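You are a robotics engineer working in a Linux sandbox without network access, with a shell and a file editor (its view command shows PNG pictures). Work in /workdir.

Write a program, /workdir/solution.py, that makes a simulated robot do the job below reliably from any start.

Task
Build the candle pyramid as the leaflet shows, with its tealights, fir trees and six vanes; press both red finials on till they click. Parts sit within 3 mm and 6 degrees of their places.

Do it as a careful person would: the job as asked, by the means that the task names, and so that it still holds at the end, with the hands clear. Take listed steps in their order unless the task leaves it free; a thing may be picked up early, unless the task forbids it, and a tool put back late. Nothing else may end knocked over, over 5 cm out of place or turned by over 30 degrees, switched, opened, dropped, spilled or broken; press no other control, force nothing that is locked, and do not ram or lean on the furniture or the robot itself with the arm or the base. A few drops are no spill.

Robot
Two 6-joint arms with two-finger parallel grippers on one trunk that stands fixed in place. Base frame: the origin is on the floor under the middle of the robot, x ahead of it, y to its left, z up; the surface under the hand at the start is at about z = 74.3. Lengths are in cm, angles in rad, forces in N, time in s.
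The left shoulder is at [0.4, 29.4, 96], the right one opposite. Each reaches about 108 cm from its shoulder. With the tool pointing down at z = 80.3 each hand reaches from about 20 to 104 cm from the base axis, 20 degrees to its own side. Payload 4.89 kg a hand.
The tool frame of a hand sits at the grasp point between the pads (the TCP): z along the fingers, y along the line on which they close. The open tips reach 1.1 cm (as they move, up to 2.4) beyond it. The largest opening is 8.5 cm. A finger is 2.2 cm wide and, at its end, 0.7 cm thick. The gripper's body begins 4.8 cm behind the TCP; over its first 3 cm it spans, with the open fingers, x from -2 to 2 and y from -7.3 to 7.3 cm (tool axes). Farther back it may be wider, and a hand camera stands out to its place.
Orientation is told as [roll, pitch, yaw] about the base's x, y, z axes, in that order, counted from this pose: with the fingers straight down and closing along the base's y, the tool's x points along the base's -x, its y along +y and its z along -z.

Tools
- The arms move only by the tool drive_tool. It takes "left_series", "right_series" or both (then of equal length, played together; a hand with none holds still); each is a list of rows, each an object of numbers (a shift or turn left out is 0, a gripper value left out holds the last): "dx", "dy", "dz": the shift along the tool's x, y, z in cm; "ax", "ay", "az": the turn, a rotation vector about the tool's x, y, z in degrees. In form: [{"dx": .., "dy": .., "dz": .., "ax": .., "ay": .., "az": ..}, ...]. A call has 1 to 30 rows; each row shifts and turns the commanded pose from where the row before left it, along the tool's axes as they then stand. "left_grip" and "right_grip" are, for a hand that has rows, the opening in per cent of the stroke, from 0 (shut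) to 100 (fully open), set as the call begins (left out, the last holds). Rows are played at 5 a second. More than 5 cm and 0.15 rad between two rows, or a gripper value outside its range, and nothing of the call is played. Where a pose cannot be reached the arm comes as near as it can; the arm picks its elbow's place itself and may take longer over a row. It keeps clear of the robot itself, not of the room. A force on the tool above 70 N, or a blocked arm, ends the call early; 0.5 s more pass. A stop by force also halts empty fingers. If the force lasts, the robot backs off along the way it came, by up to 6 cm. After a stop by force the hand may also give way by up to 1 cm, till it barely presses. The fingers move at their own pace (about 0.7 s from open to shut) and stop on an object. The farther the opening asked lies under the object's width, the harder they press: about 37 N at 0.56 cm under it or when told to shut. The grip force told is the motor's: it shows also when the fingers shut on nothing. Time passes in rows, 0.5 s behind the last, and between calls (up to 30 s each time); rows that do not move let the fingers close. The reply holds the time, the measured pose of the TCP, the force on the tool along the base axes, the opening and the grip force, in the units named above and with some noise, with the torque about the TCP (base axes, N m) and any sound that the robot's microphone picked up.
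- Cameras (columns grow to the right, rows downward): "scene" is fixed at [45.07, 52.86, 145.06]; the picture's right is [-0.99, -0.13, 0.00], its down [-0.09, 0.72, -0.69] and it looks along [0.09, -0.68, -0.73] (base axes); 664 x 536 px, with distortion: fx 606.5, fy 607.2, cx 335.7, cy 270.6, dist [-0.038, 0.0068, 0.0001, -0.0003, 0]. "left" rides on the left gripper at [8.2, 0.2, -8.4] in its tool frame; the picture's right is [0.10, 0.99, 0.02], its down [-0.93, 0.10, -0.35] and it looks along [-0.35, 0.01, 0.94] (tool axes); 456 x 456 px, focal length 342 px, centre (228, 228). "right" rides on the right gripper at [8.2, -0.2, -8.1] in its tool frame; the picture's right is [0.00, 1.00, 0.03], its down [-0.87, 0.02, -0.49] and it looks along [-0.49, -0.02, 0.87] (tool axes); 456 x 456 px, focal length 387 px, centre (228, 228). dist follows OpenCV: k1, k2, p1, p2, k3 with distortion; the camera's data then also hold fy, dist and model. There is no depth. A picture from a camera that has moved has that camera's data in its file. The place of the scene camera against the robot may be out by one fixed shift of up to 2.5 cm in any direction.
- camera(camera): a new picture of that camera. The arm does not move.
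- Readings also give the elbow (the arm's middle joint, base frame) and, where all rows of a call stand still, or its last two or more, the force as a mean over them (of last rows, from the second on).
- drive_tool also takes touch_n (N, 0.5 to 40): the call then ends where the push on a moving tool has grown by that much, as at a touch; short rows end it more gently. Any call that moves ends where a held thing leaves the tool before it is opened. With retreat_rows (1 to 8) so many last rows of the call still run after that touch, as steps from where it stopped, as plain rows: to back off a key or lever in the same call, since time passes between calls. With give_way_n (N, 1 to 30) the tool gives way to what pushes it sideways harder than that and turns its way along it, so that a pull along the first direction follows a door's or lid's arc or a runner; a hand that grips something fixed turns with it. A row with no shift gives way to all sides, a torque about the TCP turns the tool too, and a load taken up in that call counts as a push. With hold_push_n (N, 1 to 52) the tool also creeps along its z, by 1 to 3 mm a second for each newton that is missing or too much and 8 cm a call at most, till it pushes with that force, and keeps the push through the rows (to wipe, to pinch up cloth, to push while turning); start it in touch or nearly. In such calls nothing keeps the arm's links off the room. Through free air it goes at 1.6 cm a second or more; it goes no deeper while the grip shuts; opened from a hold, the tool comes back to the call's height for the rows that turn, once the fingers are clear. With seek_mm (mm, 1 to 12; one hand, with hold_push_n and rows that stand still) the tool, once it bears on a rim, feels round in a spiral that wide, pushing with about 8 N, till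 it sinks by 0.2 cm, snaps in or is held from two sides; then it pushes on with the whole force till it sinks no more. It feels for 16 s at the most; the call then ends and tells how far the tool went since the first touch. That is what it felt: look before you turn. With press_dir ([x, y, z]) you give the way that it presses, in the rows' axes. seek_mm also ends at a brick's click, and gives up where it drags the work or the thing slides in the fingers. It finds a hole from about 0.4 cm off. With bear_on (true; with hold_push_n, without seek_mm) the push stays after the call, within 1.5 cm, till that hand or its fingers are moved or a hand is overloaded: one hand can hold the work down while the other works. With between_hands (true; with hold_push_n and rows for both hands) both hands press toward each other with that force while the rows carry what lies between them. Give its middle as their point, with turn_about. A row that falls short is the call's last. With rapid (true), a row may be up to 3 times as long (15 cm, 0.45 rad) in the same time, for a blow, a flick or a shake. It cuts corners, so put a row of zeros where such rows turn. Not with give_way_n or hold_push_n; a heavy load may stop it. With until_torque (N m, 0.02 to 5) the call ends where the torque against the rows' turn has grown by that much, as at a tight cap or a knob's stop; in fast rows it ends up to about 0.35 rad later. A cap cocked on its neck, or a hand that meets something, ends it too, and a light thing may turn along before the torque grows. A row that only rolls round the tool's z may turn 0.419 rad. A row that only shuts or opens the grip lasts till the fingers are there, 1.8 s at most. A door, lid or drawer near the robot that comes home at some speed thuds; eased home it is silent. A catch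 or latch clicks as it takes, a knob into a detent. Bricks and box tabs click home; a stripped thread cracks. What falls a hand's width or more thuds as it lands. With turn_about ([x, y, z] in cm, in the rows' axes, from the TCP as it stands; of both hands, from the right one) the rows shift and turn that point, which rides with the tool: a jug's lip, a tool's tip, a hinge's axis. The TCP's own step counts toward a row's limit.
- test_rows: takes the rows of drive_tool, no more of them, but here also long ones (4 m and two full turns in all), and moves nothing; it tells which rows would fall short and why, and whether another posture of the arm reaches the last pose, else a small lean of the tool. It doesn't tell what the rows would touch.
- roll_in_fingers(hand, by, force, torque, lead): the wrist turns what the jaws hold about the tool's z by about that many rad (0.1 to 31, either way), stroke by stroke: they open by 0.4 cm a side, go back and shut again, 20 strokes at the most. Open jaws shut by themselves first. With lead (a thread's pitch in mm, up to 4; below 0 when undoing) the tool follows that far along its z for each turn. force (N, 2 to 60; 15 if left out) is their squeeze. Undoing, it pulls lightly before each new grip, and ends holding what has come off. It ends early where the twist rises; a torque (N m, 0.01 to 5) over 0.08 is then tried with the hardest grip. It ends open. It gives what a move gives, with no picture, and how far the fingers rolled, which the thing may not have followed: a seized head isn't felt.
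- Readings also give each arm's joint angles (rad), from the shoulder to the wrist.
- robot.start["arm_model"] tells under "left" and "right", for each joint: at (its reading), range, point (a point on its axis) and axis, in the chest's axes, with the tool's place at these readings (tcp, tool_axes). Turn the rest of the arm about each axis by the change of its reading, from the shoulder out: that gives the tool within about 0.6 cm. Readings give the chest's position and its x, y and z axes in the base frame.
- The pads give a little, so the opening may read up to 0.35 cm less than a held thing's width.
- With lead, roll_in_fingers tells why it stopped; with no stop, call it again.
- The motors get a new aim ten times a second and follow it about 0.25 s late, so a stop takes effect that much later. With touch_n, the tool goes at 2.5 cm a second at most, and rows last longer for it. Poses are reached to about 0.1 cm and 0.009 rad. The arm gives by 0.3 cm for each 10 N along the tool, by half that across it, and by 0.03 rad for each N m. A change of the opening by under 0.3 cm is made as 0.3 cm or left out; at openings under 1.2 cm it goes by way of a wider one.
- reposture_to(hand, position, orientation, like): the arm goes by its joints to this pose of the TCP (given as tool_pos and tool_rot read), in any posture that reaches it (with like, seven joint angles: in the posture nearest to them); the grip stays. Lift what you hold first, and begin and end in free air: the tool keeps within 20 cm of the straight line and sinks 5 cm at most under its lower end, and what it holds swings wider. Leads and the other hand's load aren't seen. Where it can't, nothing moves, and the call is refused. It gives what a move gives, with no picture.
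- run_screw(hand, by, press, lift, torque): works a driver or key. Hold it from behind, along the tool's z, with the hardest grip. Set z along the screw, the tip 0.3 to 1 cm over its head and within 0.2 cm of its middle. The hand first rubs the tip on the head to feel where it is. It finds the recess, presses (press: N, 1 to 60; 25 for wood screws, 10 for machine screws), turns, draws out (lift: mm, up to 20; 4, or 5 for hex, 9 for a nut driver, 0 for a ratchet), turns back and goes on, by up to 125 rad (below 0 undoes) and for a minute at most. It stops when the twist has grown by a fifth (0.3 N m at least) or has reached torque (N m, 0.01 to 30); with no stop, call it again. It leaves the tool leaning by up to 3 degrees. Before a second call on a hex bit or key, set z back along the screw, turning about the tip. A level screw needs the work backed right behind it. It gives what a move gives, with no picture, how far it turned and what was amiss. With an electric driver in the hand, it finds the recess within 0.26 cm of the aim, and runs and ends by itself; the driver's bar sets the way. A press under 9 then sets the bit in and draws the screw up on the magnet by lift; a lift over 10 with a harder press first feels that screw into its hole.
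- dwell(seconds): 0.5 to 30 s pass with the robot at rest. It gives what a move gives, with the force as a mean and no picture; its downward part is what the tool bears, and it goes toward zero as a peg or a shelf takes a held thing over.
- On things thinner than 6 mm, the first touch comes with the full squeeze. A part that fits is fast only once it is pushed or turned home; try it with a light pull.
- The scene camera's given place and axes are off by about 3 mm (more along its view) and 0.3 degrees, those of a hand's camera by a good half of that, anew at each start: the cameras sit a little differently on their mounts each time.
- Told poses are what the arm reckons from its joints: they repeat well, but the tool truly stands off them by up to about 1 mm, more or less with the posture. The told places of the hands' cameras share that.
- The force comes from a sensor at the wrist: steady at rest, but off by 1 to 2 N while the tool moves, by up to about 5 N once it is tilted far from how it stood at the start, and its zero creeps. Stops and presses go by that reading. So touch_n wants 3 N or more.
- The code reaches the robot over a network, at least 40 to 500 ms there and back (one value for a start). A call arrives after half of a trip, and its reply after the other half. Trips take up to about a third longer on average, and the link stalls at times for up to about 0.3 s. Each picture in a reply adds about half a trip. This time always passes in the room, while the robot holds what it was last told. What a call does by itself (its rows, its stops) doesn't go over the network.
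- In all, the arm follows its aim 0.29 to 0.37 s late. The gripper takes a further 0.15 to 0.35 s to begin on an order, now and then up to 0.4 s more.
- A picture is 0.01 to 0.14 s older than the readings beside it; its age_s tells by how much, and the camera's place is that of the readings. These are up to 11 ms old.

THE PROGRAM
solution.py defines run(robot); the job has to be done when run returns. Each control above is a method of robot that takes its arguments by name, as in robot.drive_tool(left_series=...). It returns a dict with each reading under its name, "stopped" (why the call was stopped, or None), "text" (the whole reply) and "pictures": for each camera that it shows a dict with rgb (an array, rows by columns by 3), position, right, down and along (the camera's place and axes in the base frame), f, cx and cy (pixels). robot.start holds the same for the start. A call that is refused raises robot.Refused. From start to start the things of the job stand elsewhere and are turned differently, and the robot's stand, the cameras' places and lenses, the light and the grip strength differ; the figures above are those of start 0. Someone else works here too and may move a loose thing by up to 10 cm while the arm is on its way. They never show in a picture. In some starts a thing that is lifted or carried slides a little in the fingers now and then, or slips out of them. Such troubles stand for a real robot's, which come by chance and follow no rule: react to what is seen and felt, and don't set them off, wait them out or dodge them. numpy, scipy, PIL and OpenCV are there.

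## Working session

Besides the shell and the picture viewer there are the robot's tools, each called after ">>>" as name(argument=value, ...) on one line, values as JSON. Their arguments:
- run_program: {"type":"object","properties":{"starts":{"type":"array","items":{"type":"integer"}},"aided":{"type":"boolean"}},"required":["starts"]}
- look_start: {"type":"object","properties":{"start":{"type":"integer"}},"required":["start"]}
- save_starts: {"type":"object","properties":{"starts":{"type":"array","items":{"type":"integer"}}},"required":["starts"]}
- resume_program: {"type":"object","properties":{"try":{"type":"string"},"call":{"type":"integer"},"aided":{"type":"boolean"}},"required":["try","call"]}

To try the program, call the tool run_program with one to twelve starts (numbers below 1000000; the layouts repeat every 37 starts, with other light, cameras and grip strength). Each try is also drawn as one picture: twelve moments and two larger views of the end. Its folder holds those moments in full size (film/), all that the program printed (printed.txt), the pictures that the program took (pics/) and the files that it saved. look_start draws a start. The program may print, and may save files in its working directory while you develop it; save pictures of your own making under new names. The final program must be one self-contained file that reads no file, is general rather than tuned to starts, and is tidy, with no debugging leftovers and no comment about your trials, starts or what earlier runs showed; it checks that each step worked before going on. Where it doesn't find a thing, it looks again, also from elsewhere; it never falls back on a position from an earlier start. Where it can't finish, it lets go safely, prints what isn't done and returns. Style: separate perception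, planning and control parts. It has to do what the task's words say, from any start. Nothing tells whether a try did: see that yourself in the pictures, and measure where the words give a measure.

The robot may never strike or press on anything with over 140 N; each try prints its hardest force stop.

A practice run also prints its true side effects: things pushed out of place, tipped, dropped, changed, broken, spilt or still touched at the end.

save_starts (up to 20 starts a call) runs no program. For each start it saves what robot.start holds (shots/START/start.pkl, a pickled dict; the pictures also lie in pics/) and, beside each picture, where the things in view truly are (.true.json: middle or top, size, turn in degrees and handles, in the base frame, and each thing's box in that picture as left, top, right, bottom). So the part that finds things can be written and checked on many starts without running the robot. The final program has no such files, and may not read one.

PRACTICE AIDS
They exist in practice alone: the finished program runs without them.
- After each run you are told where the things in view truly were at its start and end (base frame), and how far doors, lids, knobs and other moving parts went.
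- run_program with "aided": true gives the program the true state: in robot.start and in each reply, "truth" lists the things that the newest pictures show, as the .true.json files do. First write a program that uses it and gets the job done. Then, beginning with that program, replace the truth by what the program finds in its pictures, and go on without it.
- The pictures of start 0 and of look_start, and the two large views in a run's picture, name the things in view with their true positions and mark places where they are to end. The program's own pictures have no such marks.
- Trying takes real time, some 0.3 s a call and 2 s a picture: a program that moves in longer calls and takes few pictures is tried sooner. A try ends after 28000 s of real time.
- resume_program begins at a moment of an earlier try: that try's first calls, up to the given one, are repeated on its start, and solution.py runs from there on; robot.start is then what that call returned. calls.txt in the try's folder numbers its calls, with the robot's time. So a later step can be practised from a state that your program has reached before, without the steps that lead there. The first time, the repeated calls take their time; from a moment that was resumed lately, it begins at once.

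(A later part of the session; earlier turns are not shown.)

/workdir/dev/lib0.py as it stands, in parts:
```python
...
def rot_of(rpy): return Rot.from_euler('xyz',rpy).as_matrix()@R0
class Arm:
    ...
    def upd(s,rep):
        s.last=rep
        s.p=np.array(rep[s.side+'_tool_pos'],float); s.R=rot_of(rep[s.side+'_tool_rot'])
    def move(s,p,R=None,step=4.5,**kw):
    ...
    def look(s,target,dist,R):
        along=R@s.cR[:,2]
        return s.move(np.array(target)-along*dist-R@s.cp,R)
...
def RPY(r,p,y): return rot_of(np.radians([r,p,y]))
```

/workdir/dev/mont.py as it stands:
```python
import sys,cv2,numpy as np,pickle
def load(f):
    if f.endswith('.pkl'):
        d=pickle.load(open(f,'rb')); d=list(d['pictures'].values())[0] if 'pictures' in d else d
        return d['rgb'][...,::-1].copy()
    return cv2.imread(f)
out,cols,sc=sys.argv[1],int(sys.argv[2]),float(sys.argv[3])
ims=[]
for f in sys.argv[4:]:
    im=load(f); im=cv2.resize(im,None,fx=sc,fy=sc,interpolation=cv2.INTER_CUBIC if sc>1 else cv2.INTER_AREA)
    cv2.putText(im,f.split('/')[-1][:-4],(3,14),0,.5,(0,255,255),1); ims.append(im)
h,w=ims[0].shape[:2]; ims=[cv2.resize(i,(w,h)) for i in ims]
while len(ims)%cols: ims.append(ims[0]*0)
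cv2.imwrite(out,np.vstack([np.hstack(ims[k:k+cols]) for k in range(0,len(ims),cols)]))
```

View /workdir/v/a.jpg

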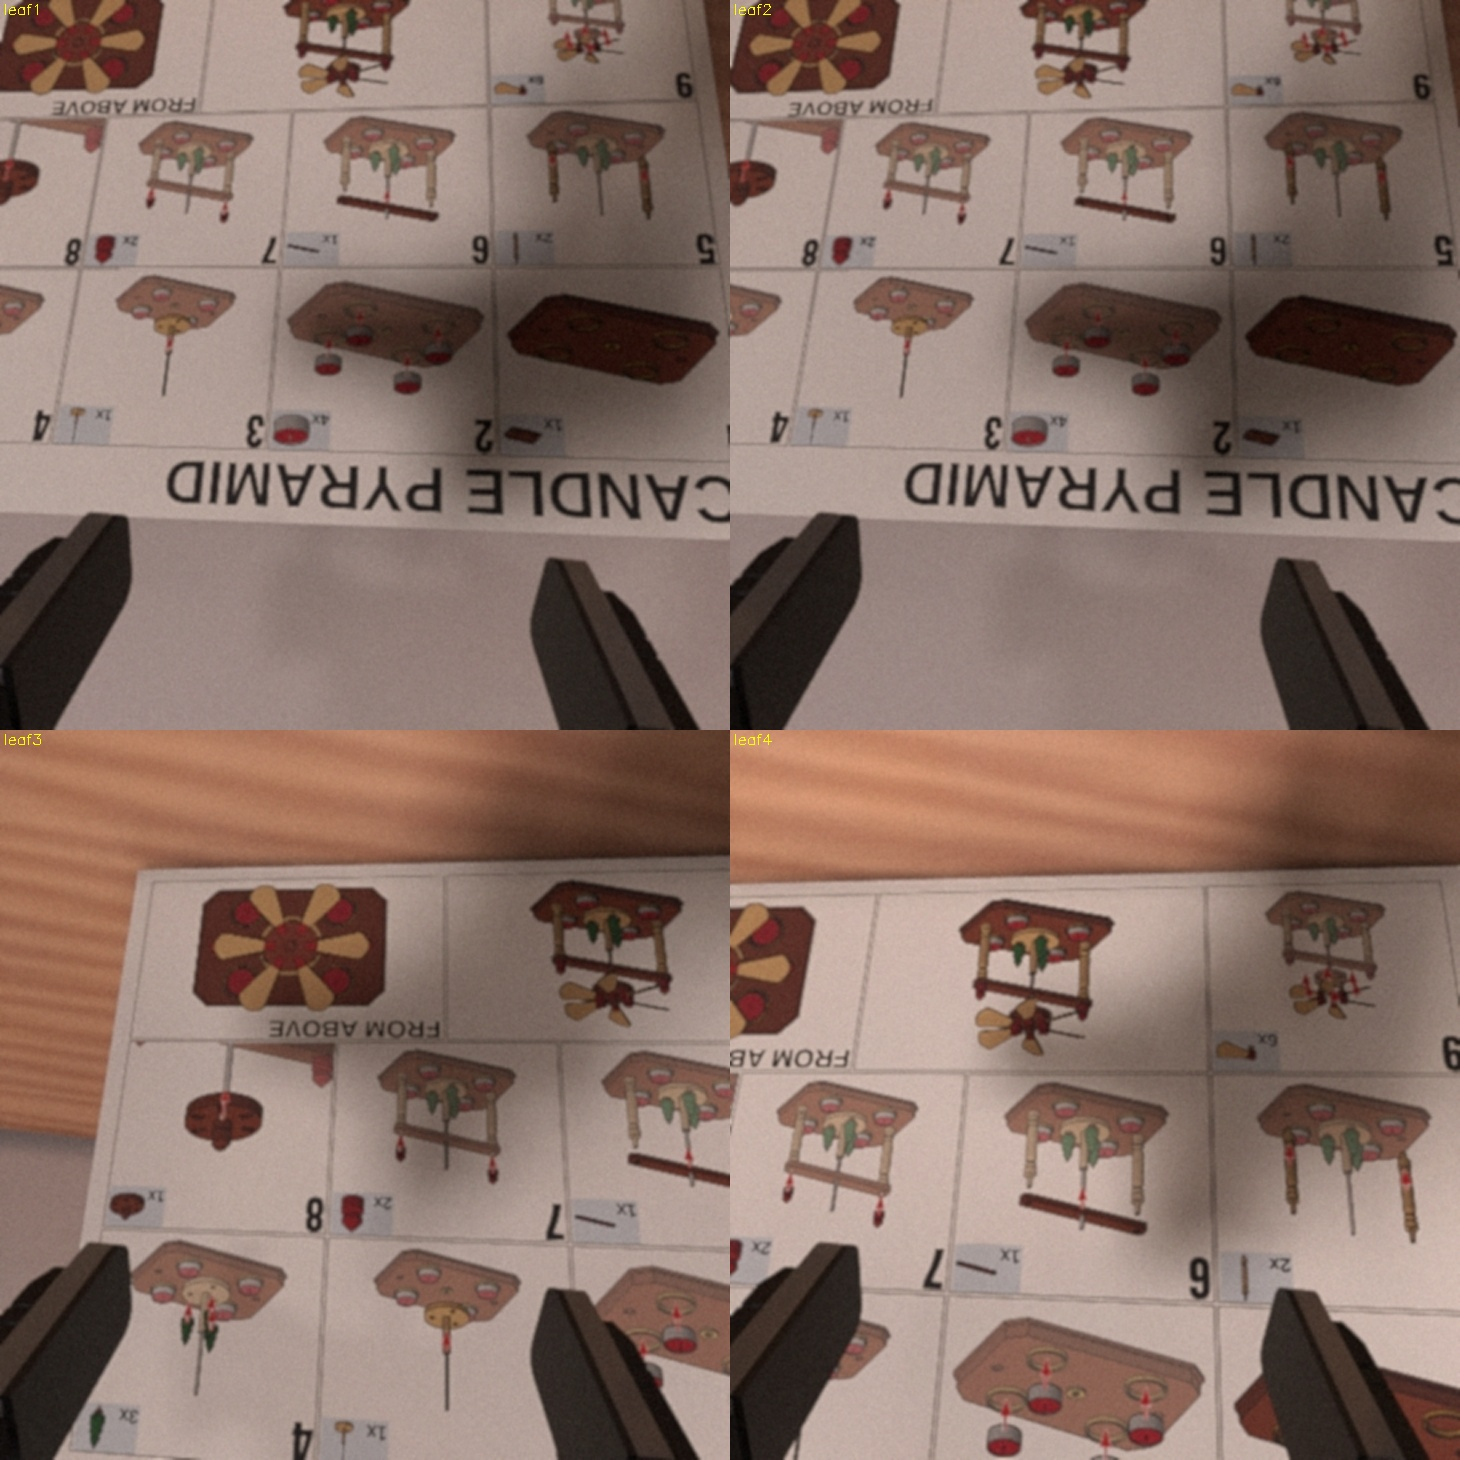

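View /workdir/v/b.jpg

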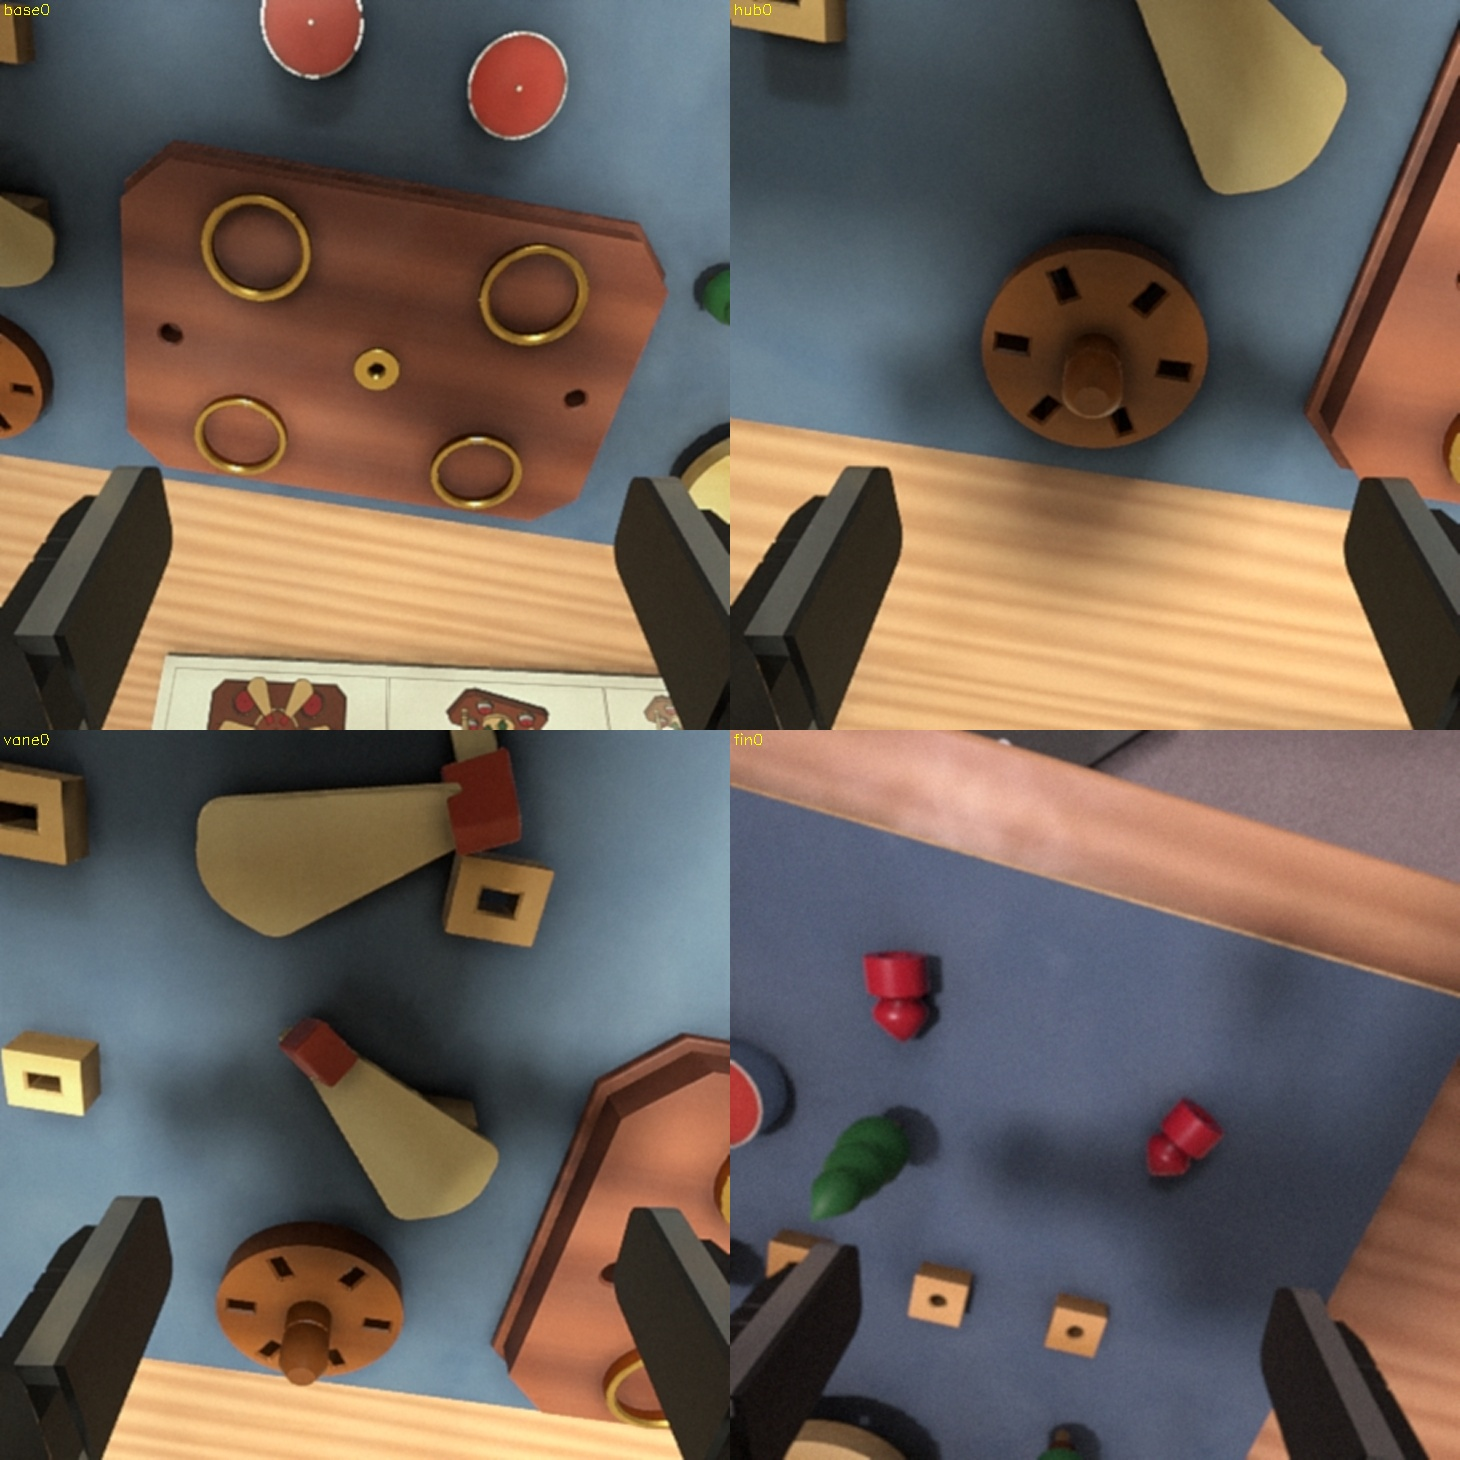

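View /workdir/v/m3.jpg

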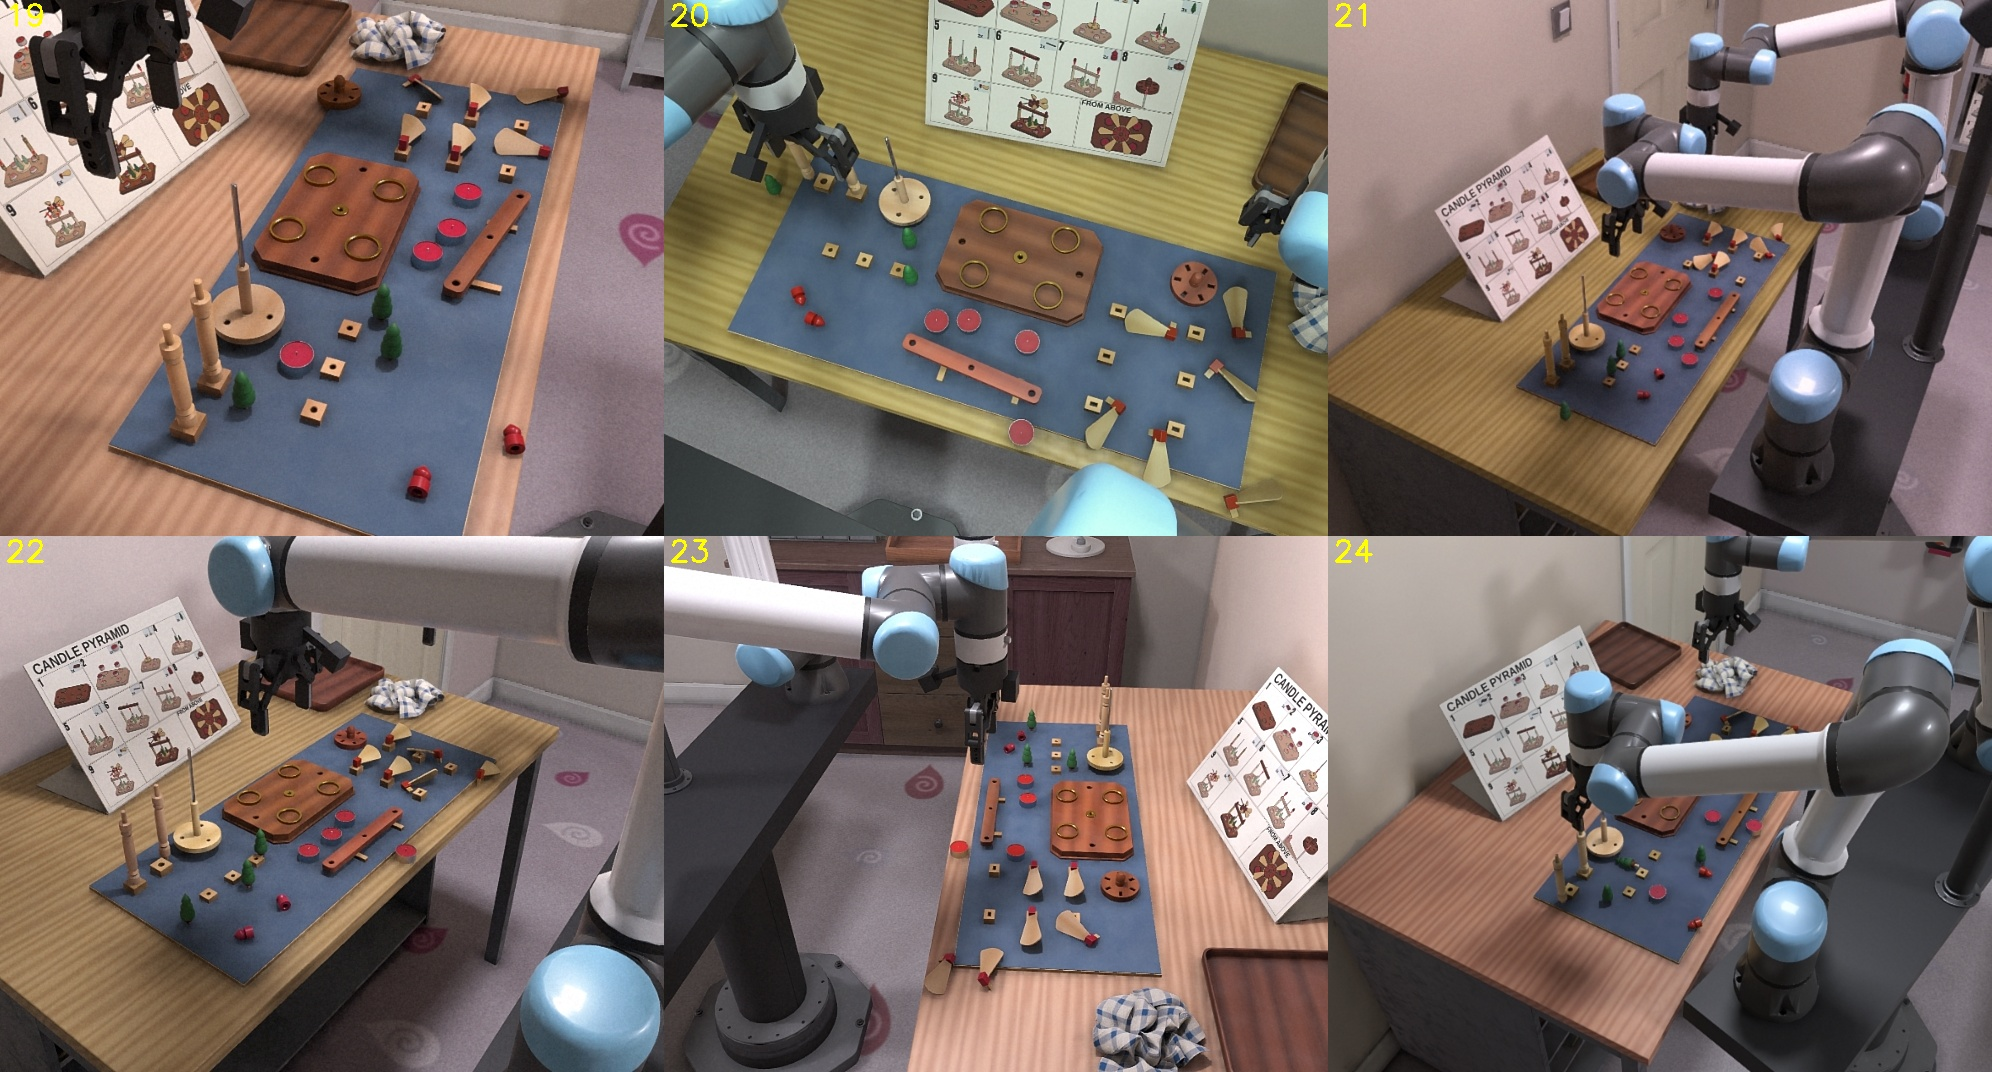

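View /workdir/v/m4.jpg

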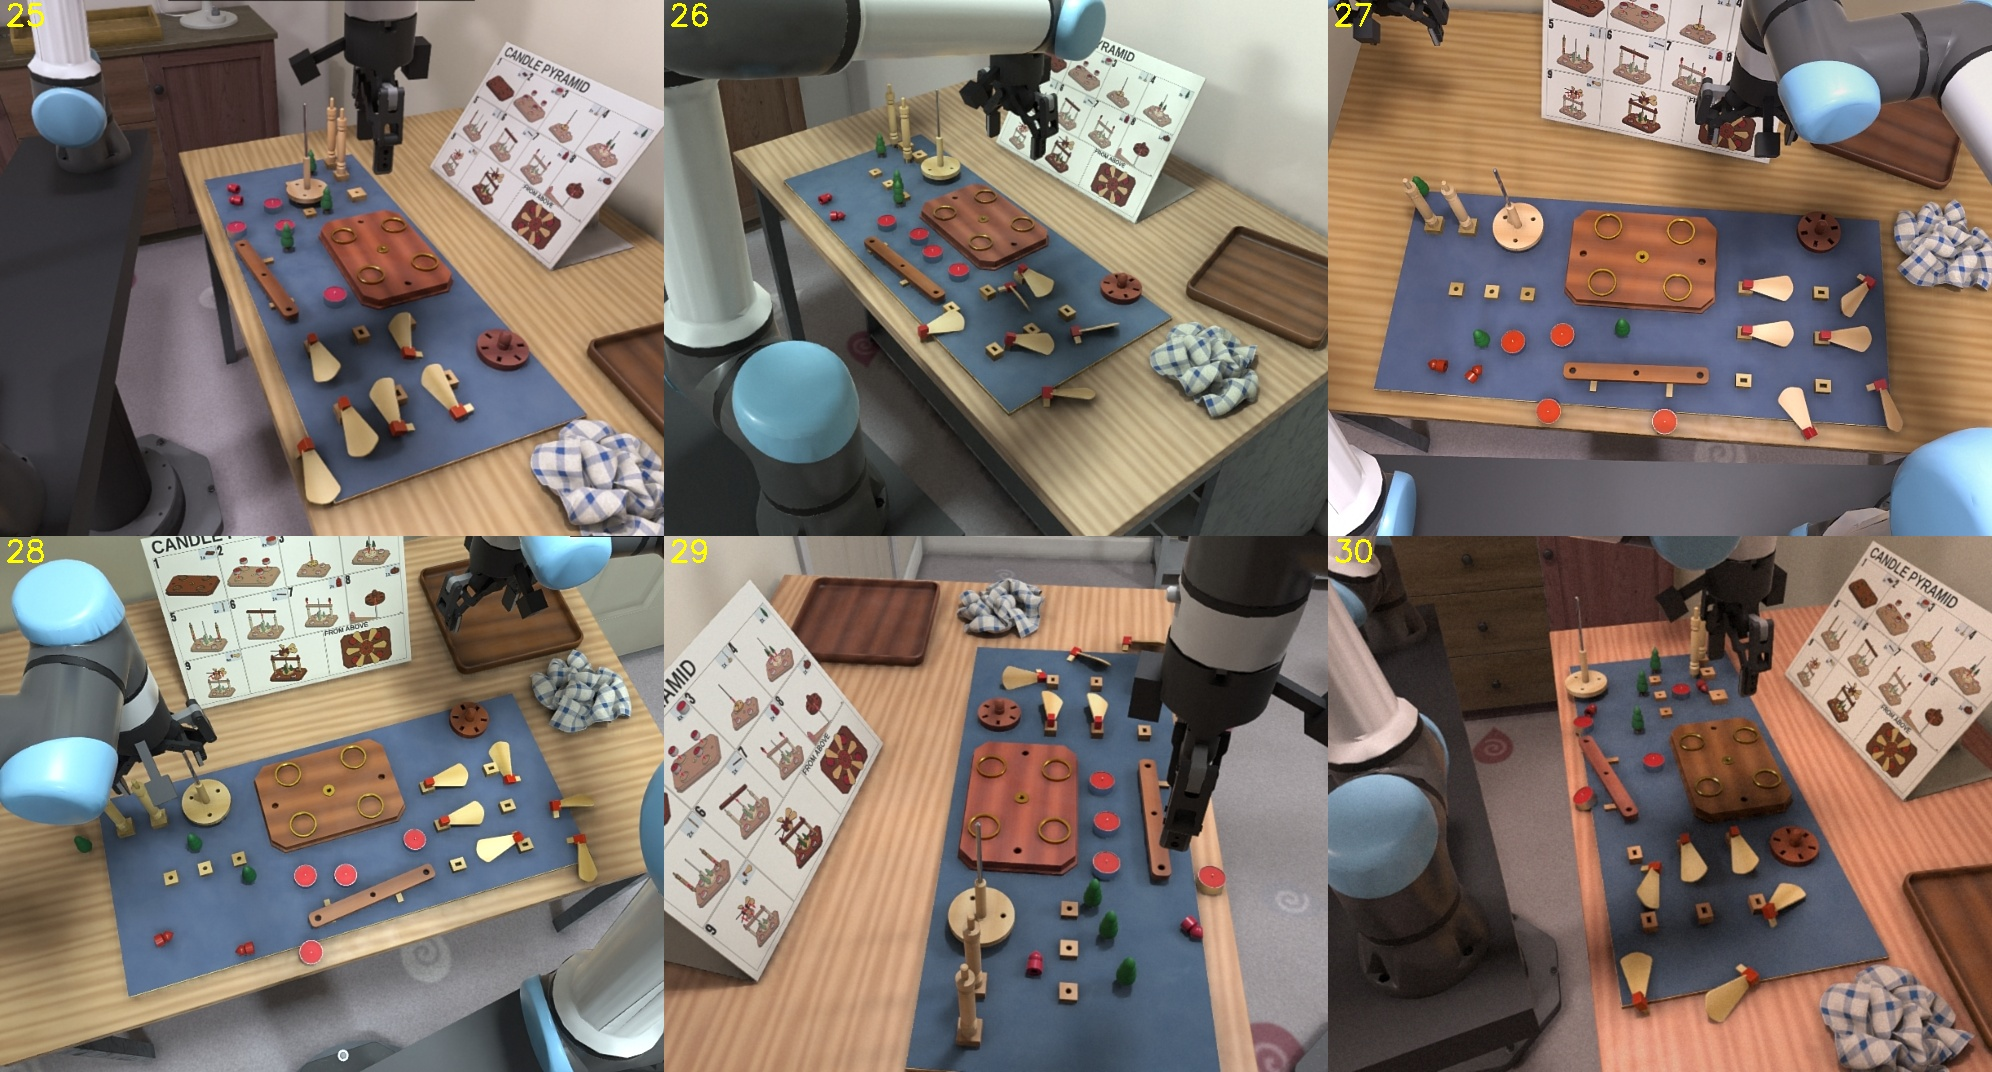

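View /workdir/v/m5.jpg

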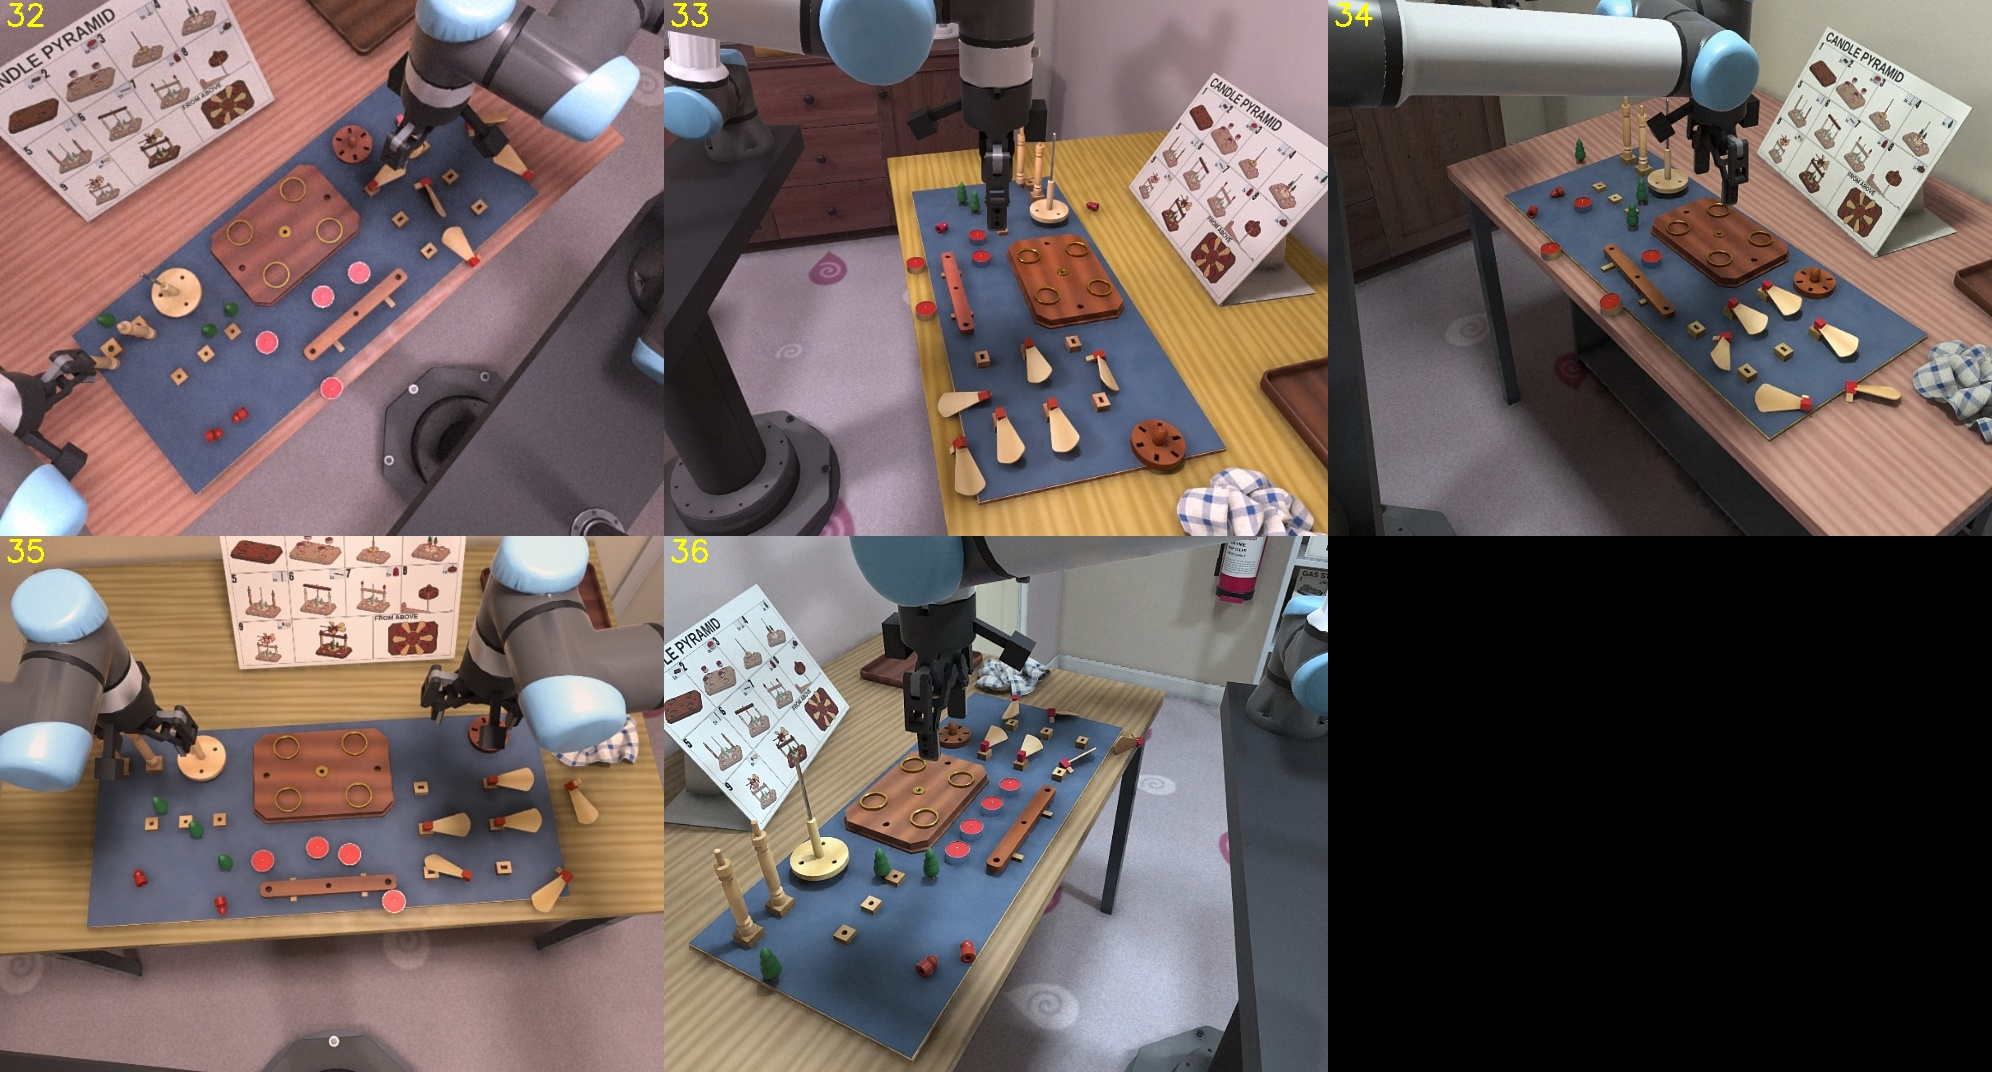

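```bash
cd /workdir && which gcc g++ clang; cat > dev/camstat.py <<'E'
import pickle,os,json,numpy as np,cv2,sys
sys.path.insert(0,'dev')
from lib0 import *
for i in range(37):
    if not os.path.exists(f'shots/{i}/start.pkl'): continue
    d=pickle.load(open(f'shots/{i}/start.pkl','rb'))
    out=f'{i:2d} '
    for s in ('left','right'):
        p=d['pictures'][s]; R=rot_of(d[s+'_tool_rot']); cp=R.T@(p['position']-d[s+'_tool_pos']); al=R.T@p['along']
        g=cv2.cvtColor(p['rgb'],cv2.COLOR_RGB2GRAY).astype(np.float32)
        g1=cv2.GaussianBlur(g,(0,0),0.7);g2=cv2.GaussianBlur(g,(0,0),2)
        m=lambda a:np.hypot(cv2.Sobel(a,5,1,0),cv2.Sobel(a,5,0,1))
        sh=np.percentile(m(g1),99.5)/np.percentile(m(g2),99.5)
        nz=np.median(abs(g-cv2.GaussianBlur(g,(0,0),1.5)))
        out+=f"{np.round(d[s+'_tool_pos']).astype(int)} {np.round(cp,1)} t{np.degrees(np.arctan2(-al[0],al[2])):.0f} f{p['f']:.0f} {'D' if 'dist' in p else ''}{p['rgb'].shape[0]} s{sh:.2f} n{nz:.1f}|"
    T={t['name']:t for t in json.load(open(f'shots/{i}/pics/000_scene.true.json'))['things']}
    print(out,T['brown crossbar']['size'][0],T['slotted vane hub']['yaw'],T['brown crossbar']['centre'])
E
python3 dev/camstat.py
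```

```text
 0 [ 56   5 110] [ 8.3  0.2 -8.5] t21 f342 456 s1.70 n1.6|[ 54 -42 101] [ 8.3 -0.2 -8.1] t29 f387 456 s1.70 n1.3| 22.3 -99.0 [38.4, -12.5, 76.6]
 1 [ 53  19 109] [ 7.9  0.1 -8.1] t29 f378 456 s2.02 n2.0|[ 58 -23  99] [ 7.4 -0.5 -8.1] t22 f332 456 s1.96 n1.8| 21.4 114.0 [47.6, -5.0, 75.7]
 2 [ 55  13 110] [ 8.1  0.6 -8.1] t22 f322 456 s1.87 n1.5|[ 63 -39 102] [ 7.9 -0.3 -8.1] t25 f372 456 s1.91 n1.4| 22.0 -93.0 [38.1, -12.0, 75.9]
 3 [ 50  25 110] [ 8.1  0.4 -8.5] t28 f350 456 s1.75 n1.1|[ 52 -22 105] [ 7.7  0.5 -8.5] t26 f366 456 s2.02 n2.1| 21.4 -140.0 [53.3, -6.2, 77.0]
 4 [ 57  31 105] [ 7.5  0.5 -8.3] t23 f353 456 s2.15 n1.9|[ 56 -23 108] [ 7.5  0.4 -8. ] t27 f347 456 s1.89 n1.5| 21.5 -121.0 [54.1, -1.8, 76.8]
 5 [ 63  30 105] [ 7.7 -0.2 -8.5] t27 f348 456 s1.73 n0.9|[ 53 -17 106] [ 7.9  0.4 -8. ] t21 f398 456 s1.58 n1.7| 22.3 62.0 [31.4, -0.9, 76.6]
 6 [ 61  39 108] [ 8.   0.3 -8.5] t26 f332 456 s1.96 n1.5|[ 53 -19 107] [ 8.5  0.3 -8.7] t21 f390 456 s1.74 n0.9| 21.8 -86.0 [38.3, 1.5, 75.2]
 7 [ 66  20 105] [ 7.9 -0.3 -8.4] t25 f366 456 s2.03 n1.6|[ 62 -34 105] [ 7.7 -0.4 -8.3] t25 f346 456 s2.24 n2.5| 22.7 120.0 [58.9, -5.7, 75.8]
 8 [ 59  34 105] [ 7.4  0.1 -8.1] t22 f358 456 s1.92 n2.1|[ 60 -24  99] [ 8.5 -0.1 -8.6] t25 f338 456 s1.70 n1.8| 22.2 -151.0 [39.6, -3.5, 75.8]
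 9 [ 58  20 104] [ 7.8  0.1 -8.2] t30 f376 456 s1.85 n1.0|[ 66 -35 101] [ 7.7 -0.1 -8.5] t26 f406 456 s1.81 n1.3| 21.7 -162.0 [34.2, -9.0, 75.3]
10 [ 62  27 102] [ 8.3  0.1 -8.8] t29 f352 456 s2.29 n0.9|[ 53 -19 108] [ 7.6 -0.6 -8.3] t26 f382 456 s1.78 n1.0| 21.4 113.0 [54.5, -4.7, 77.0]
11 [ 64  37 101] [ 7.4  0.1 -8.4] t25 f380 456 s1.99 n1.1|[ 52 -22 109] [ 7.7  0.  -8.4] t24 f393 456 s1.94 n1.9| 21.5 -85.0 [59.3, 5.2, 75.8]
12 [ 68  40 107] [ 7.5  0.1 -8.5] t30 f344 456 s1.87 n1.2|[ 55 -13 104] [ 8.6 -0.2 -8.7] t21 f321 456 s2.08 n1.4| 21.7 81.0 [30.7, -1.5, 75.9]
13 [ 56  26 106] [ 7.3  0.5 -8.3] t27 f328 456 s1.79 n1.3|[ 53 -20 108] [ 7.4  0.4 -8.1] t26 f357 456 s2.10 n1.3| 22.0 16.0 [47.1, 2.6, 76.1]
14 [ 59  17 104] [ 8.2  0.  -8.8] t27 f375 456 s1.86 n1.7|[ 60 -41 102] [ 7.9 -0.5 -8.5] t28 f365 456 s1.66 n1.6| 22.2 -96.0 [30.8, -11.9, 76.2]
16 [ 64  19 103] [ 8.1  0.3 -8.6] t30 f389 456 s1.79 n0.9|[ 66 -34 102] [ 8.4 -0.4 -8.4] t27 f379 456 s1.66 n0.9| 21.2 -81.0 [37.6, -9.2, 75.3]
17 [ 60  29 104] [ 7.9  0.  -8.5] t30 f332 456 s1.93 n1.3|[ 52 -20 105] [ 8.   0.2 -8.2] t24 f341 456 s1.95 n1.9| 21.1 -84.0 [65.7, -6.1, 76.4]
18 [ 64  30 108] [ 8.3  0.1 -8.6] t26 f394 456 s2.10 n1.6|[ 63 -32 100] [ 7.6 -0.5 -8.2] t24 f350 456 s1.79 n0.9| 22.2 79.0 [54.2, -3.5, 76.9]
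19 [ 64  22 108] [ 7.7 -0.3 -8.8] t21 f403 456 s1.82 n1.0|[ 61 -30 105] [ 8.2 -0.2 -8.2] t22 f351 456 s1.70 n1.2| 21.8 33.0 [38.8, -10.3, 77.1]
20 [ 53  18 101] [ 8.5  0.6 -8.7] t29 f371 456 s2.01 n1.1|[ 64 -42 100] [ 7.9 -0.6 -8. ] t23 f381 456 s1.95 n1.0| 21.9 159.0 [41.4, -8.0, 76.7]
21 [ 50  26 105] [ 8.2 -0.4 -8.4] t22 f347 456 s1.98 n1.4|[ 54 -17 102] [ 8.4  0.2 -8.6] t22 f384 456 s1.68 n0.8| 21.3 7.0 [35.5, 9.1, 76.9]
22 [ 54  26 109] [ 8.  -0.3 -8.1] t29 f370 456 s1.97 n2.2|[ 56 -22 105] [ 8.6 -0.4 -8.6] t30 f347 456 s1.94 n1.0| 21.4 21.0 [52.8, 5.5, 77.0]
23 [ 51  24 107] [ 7.3 -0.1 -8.2] t28 f336 456 s1.91 n2.4|[ 59 -12 105] [ 7.6 -0.5 -8.3] t28 f324 456 s1.79 n1.7| 21.1 -83.0 [56.3, 6.9, 76.5]
24 [ 46  46 100] [ 7.6 -0.4 -8.4] t28 f322 456 s2.03 n1.5|[ 56  -1 107] [ 7.7  0.3 -8.1] t30 f401 456 s1.92 n1.1| 21.6 10.0 [38.9, 8.8, 75.4]
25 [ 62  36 106] [ 8.   0.6 -8.1] t26 f340 456 s1.86 n1.0|[ 53 -17 106] [ 8.4  0.2 -8.2] t23 f361 456 s2.01 n1.4| 22.8 176.0 [39.4, -2.2, 76.4]
26 [ 68  22 104] [ 8.2  0.7 -8.6] t24 f343 456 s1.71 n1.9|[ 55 -24 104] [ 8.1  0.  -8.4] t24 f350 456 s1.86 n1.9| 21.8 -64.0 [44.1, -7.3, 75.7]
27 [ 71  31 101] [ 7.7 -0.1 -8.5] t28 f338 456 s1.99 n1.7|[ 53 -18 105] [ 8.4  0.1 -8.7] t21 f377 456 s1.75 n1.9| 22.1 102.0 [29.8, -3.1, 75.3]
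28 [ 56   4 106] [ 7.6  0.6 -8.6] t28 f371 456 s2.25 n1.0|[ 63 -45 101] [ 8.5 -0.4 -8.5] t28 f379 456 s1.77 n1.6| 21.4 -62.0 [38.5, -16.6, 75.6]
29 [ 63  26 108] [ 7.9 -0.1 -8.6] t30 f363 456 s2.17 n1.3|[ 67 -31 104] [ 8.2 -0.6 -8.5] t23 f394 456 s2.03 n2.0| 21.3 -78.0 [63.6, 0.0, 76.2]
30 [ 64   6 101] [ 8.3  0.5 -8.5] t30 f346 456 s2.12 n1.7|[ 50 -34 105] [ 8.3 -0.6 -8.3] t21 f332 456 s2.19 n1.6| 22.4 -100.0 [36.9, -16.6, 77.1]
32 [ 63  31 108] [ 8.2  0.5 -8.7] t30 f369 456 s1.80 n1.1|[ 51 -23 109] [ 8.4 -0.1 -8.3] t23 f377 456 s1.81 n0.9| 22.7 -99.0 [44.5, -2.8, 76.8]
33 [ 66  30 106] [ 7.6  0.5 -8.7] t22 f354 456 s1.99 n1.6|[ 66 -22 104] [ 8.4 -0.5 -8.2] t28 f327 456 s2.05 n1.4| 21.3 -49.0 [59.2, -5.8, 75.5]
34 [ 51  24 107] [ 8.2 -0.5 -8.4] t22 f321 456 s2.00 n1.4|[ 69 -21 102] [ 8.4  0.5 -8.5] t27 f373 456 s1.84 n1.0| 21.6 -75.0 [61.4, -7.8, 76.8]
35 [ 58  30 101] [ 7.8  0.4 -8.5] t28 f341 456 s2.12 n2.0|[ 63 -13 105] [ 8.2  0.5 -8.5] t24 f361 456 s1.93 n2.1| 22.4 -99.0 [46.4, 5.1, 76.1]
36 [ 54  15 103] [ 7.4 -0.5 -8.4] t26 f339 456 s2.08 n1.7|[ 54 -27 108] [ 8.5  0.4 -8.4] t22 f326 456 s2.20 n1.5| 22.0 -101.0 [48.2, -2.5, 75.5]which: no gcc in (/usr/local/sbin:/usr/local/bin:/usr/sbin:/usr/bin:/sbin:/bin)
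which: no g++ in (/usr/local/sbin:/usr/local/bin:/usr/sbin:/usr/bin:/sbin:/bin)
which: no clang in (/usr/local/sbin:/usr/local/bin:/usr/sbin:/usr/bin:/sbin:/bin)
```

```bash
cd /workdir
python3 -c "
import json
for t in json.load(open('shots/36/pics/000_scene.true.json'))['things']: print(t['name'],t['centre'],t['size'],t['yaw'],t['tilt'],t['foot_top_z'])
import pickle,numpy as np
d=pickle.load(open('shots/36/start.pkl','rb'))
print(d['text'][-100:])
"; python3 dev/mont.py v/a.jpg 2 1 shots/36/pics/000_left.png shots/36/pics/000_right.png
```

```text
red tealight [56.4, 6.0, 75.0] [3.7, 3.7, 1.6] 79.0 0 [74.2, 75.8]
red tealight [55.9, 0.4, 75.0] [3.7, 3.7, 1.6] -132.0 0 [74.2, 75.8]
red tealight [54.5, -6.4, 75.0] [3.7, 3.7, 1.6] 157.0 0 [74.2, 75.8]
red tealight [52.8, -12.3, 75.0] [3.7, 3.7, 1.6] 38.0 0 [74.2, 75.8]
turntable with spindle [75.1, 13.9, 84.4] [8.3, 8.2, 20.2] -101.0 0 [74.3, 94.5]
green fir tree [65.5, 13.2, 77.3] [2.3, 2.3, 6.2] 0.0 0 [74.2, 80.4]
green fir tree [58.6, 11.4, 77.3] [2.3, 2.3, 6.2] -77.0 0 [74.2, 80.4]
green fir tree [71.3, 32.8, 77.3] [2.3, 2.3, 6.2] 178.0 0 [74.2, 80.4]
turned post [76.8, 22.4, 82.1] [1.9, 1.9, 15.6] -101.0 0 [74.3, 89.8]
turned post [77.9, 28.1, 82.1] [1.9, 1.9, 15.6] -101.0 0 [74.3, 89.8]
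brown crossbar [48.2, -2.5, 75.5] [22.0, 2.5, 1.2] 79.0 0 [75.0, 76.1]
slotted vane hub [68.0, -26.1, 76.2] [7.2, 7.2, 4.0] -101.0 0 [74.2, 78.1]
wooden vane [42.4, -24.2, 75.2] [8.0, 3.7, 3.3] -129.0 72 [72.6, 77.9]
wooden vane [34.7, -33.2, 74.9] [8.0, 3.7, 3.3] 52.0 117 [71.6, 78.2]
wooden vane [52.1, -23.4, 75.9] [8.0, 3.7, 3.3] -101.0 3 [74.1, 77.7]
wooden vane [48.4, -40.8, 74.5] [8.0, 3.7, 3.3] -135.0 44 [70.8, 78.1]
position: [-0.0, 0.01, 95.99]
chest axes: [[1.0, -0.0004, 0.0], [0.0004, 1.0, 0.0], [0.0, 0.0, 1.0]]
```

View /workdir/v/a.jpg

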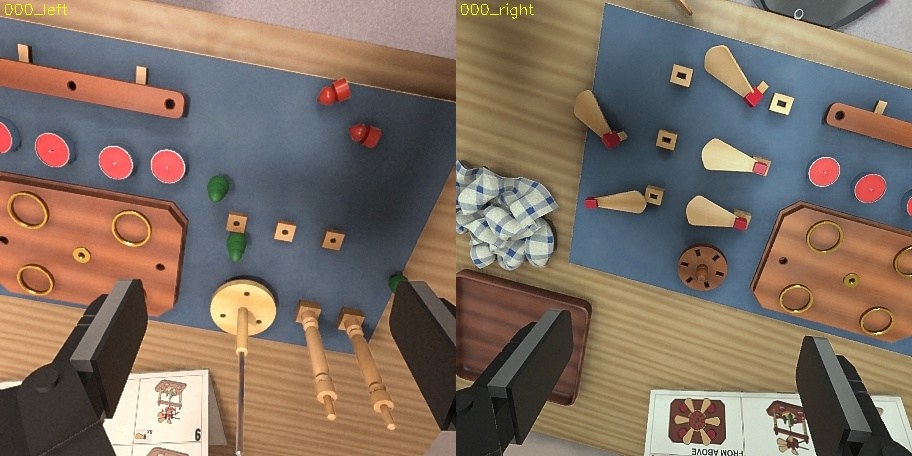

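```bash
cd /workdir && sed -i "s/^        print('move'.*/        if rep['stopped'] or np.linalg.norm(s.p-p)>.3: print('move',s.side,np.round(p,2),'err',np.round(s.p-p,2),rep['stopped'])/" dev/lib0.py && cat >> dev/lib0.py <<'E'
def grip(A,w):
    rep=A.r.drive_tool(**{A.side+'_series':[{}],A.side+'_grip':float(np.clip(w/8.5*100,0,100))}); A.upd(rep)
    print('grip',w,rep[A.side+'_gripper_width'],rep[A.side+'_grip_force'],rep[A.side+'_contact_force'],rep['stopped'],rep['time_s'])
def px(pic,u,v,z):
    d=pic['along']+pic['right']*(u-pic['cx'])/pic['f']+pic['down']*(v-pic['cy'])/pic['f']
    return pic['position']+d*(z-pic['position'][2])/d[2]
def snap(A,name,B=None):
    rep=A.r.camera(camera=A.side); pic=rep['pictures'][A.side]
    pic['tool']=(A.p,A.R,A.last[A.side+'_gripper_width']); pic['side']=A.side
    if B: pic['other']=(B.p,B.R,B.last[B.side+'_gripper_width'])
    pickle.dump(pic,open(name+'.pkl','wb'))
E
cat dev/lib0.py > solution.py && cat >> solution.py <<'E'
def run(robot):
    t0=time.time()
    L=Arm(robot,'left');R=Arm(robot,'right')
    P=robot.start['pictures']
    base=px(P['left'],81,255,76.2); print(base)
    vane=px(P['right'],305,170,77.0); fin=px(P['left'],371,137,75.2)
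    print(vane,fin)
    L.move([45,35,110])
    for A,home in ((R,[45,-35,110]),(L,[45,35,110])):
        for k,(pit,yaw,d) in enumerate([(0,0,38),(0,70,36),(0,140,36),(15,0,32),(0,-70,36),(0,-140,38),(0,-60,38),(-20,0,24)]):
            A.look(base,d,RPY(0,pit,yaw)); snap(A,f'base_{A.side}{k}')
        A.move(home,RPY(0,0,0))
    print('t',time.time()-t0)
    def show(A,B,name,p,yaw,w,down,dist=14,yaws=(0,45,90,135)):
        p=np.array(p,float); sg=1 if A is L else -1
        A.move([p[0],p[1],104],RPY(0,0,yaw)); grip(A,w); A.move(p+[0,0,3]); A.move(p,step=.7); grip(A,0)
        A.move(p+[0,0,3],step=.7); snap(A,name+'_own')
        up=p[2]+27
        A.move([p[0],p[1],up]); C=np.array([55,0,up])
        A.move(C,RPY(0,0,-45*sg))
        for j,dn in enumerate(down):
            B.look(C-[0,0,dn],dist,RPY(0,-66,45*sg))
            for y in yaws:
                A.move(C,RPY(0,0,(y-45)*sg)); snap(B,f'{name}_{j}_{y}',A)
        B.move([40,-35*sg,110],RPY(0,0,0))
        A.move([p[0],p[1],up],RPY(0,0,yaw)); A.move(p+[0,0,3]); A.move(p,step=.5,touch_n=5); grip(A,w); A.move([p[0],p[1],106]); A.move([45,35*sg,110],RPY(0,0,0))
        print(name,'t',time.time()-t0)
    show(R,L,'vane',[vane[0],vane[1],78.6],-101+180,3.5,[3],18,(0,30,60,90,135,180,-45,-90))
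    show(R,L,'hub',[68,-26.1,79.3],0,4,[4,9],18,(0,))
    show(L,R,'fin',[fin[0],fin[1],77.1],79,4,[2],16,(0,90))
    show(L,R,'tree',[58.6,11.4,81.0],-11,4,[4],17,(0,90))
    show(L,R,'tea',[56.4,6,77.6],79,5.5,[2],16,(0,90))
    show(L,R,'post',[77.9,28.1,91.3],79,3.5,[4,9,14],16,(0,))
    show(L,R,'turn',[75.1,13.9,95.8],0,3.5,[4,11,18],18,(0,))
    show(R,L,'bar',[48.2,-2.5,78.0],79,4.5,[2],24,(0,))
    for w in (8.5,4,0):
        R.move([55,0,100],RPY(0,0,45)); grip(R,w); snap(R,f'own{w}')
        L.look([55,0,106],28,RPY(0,-66,-45))
        for y in (45,135):
            R.move([55,0,100],RPY(0,0,y)); snap(L,f'hand{w}_{y}',R)
E
```

```text
(no output)
```

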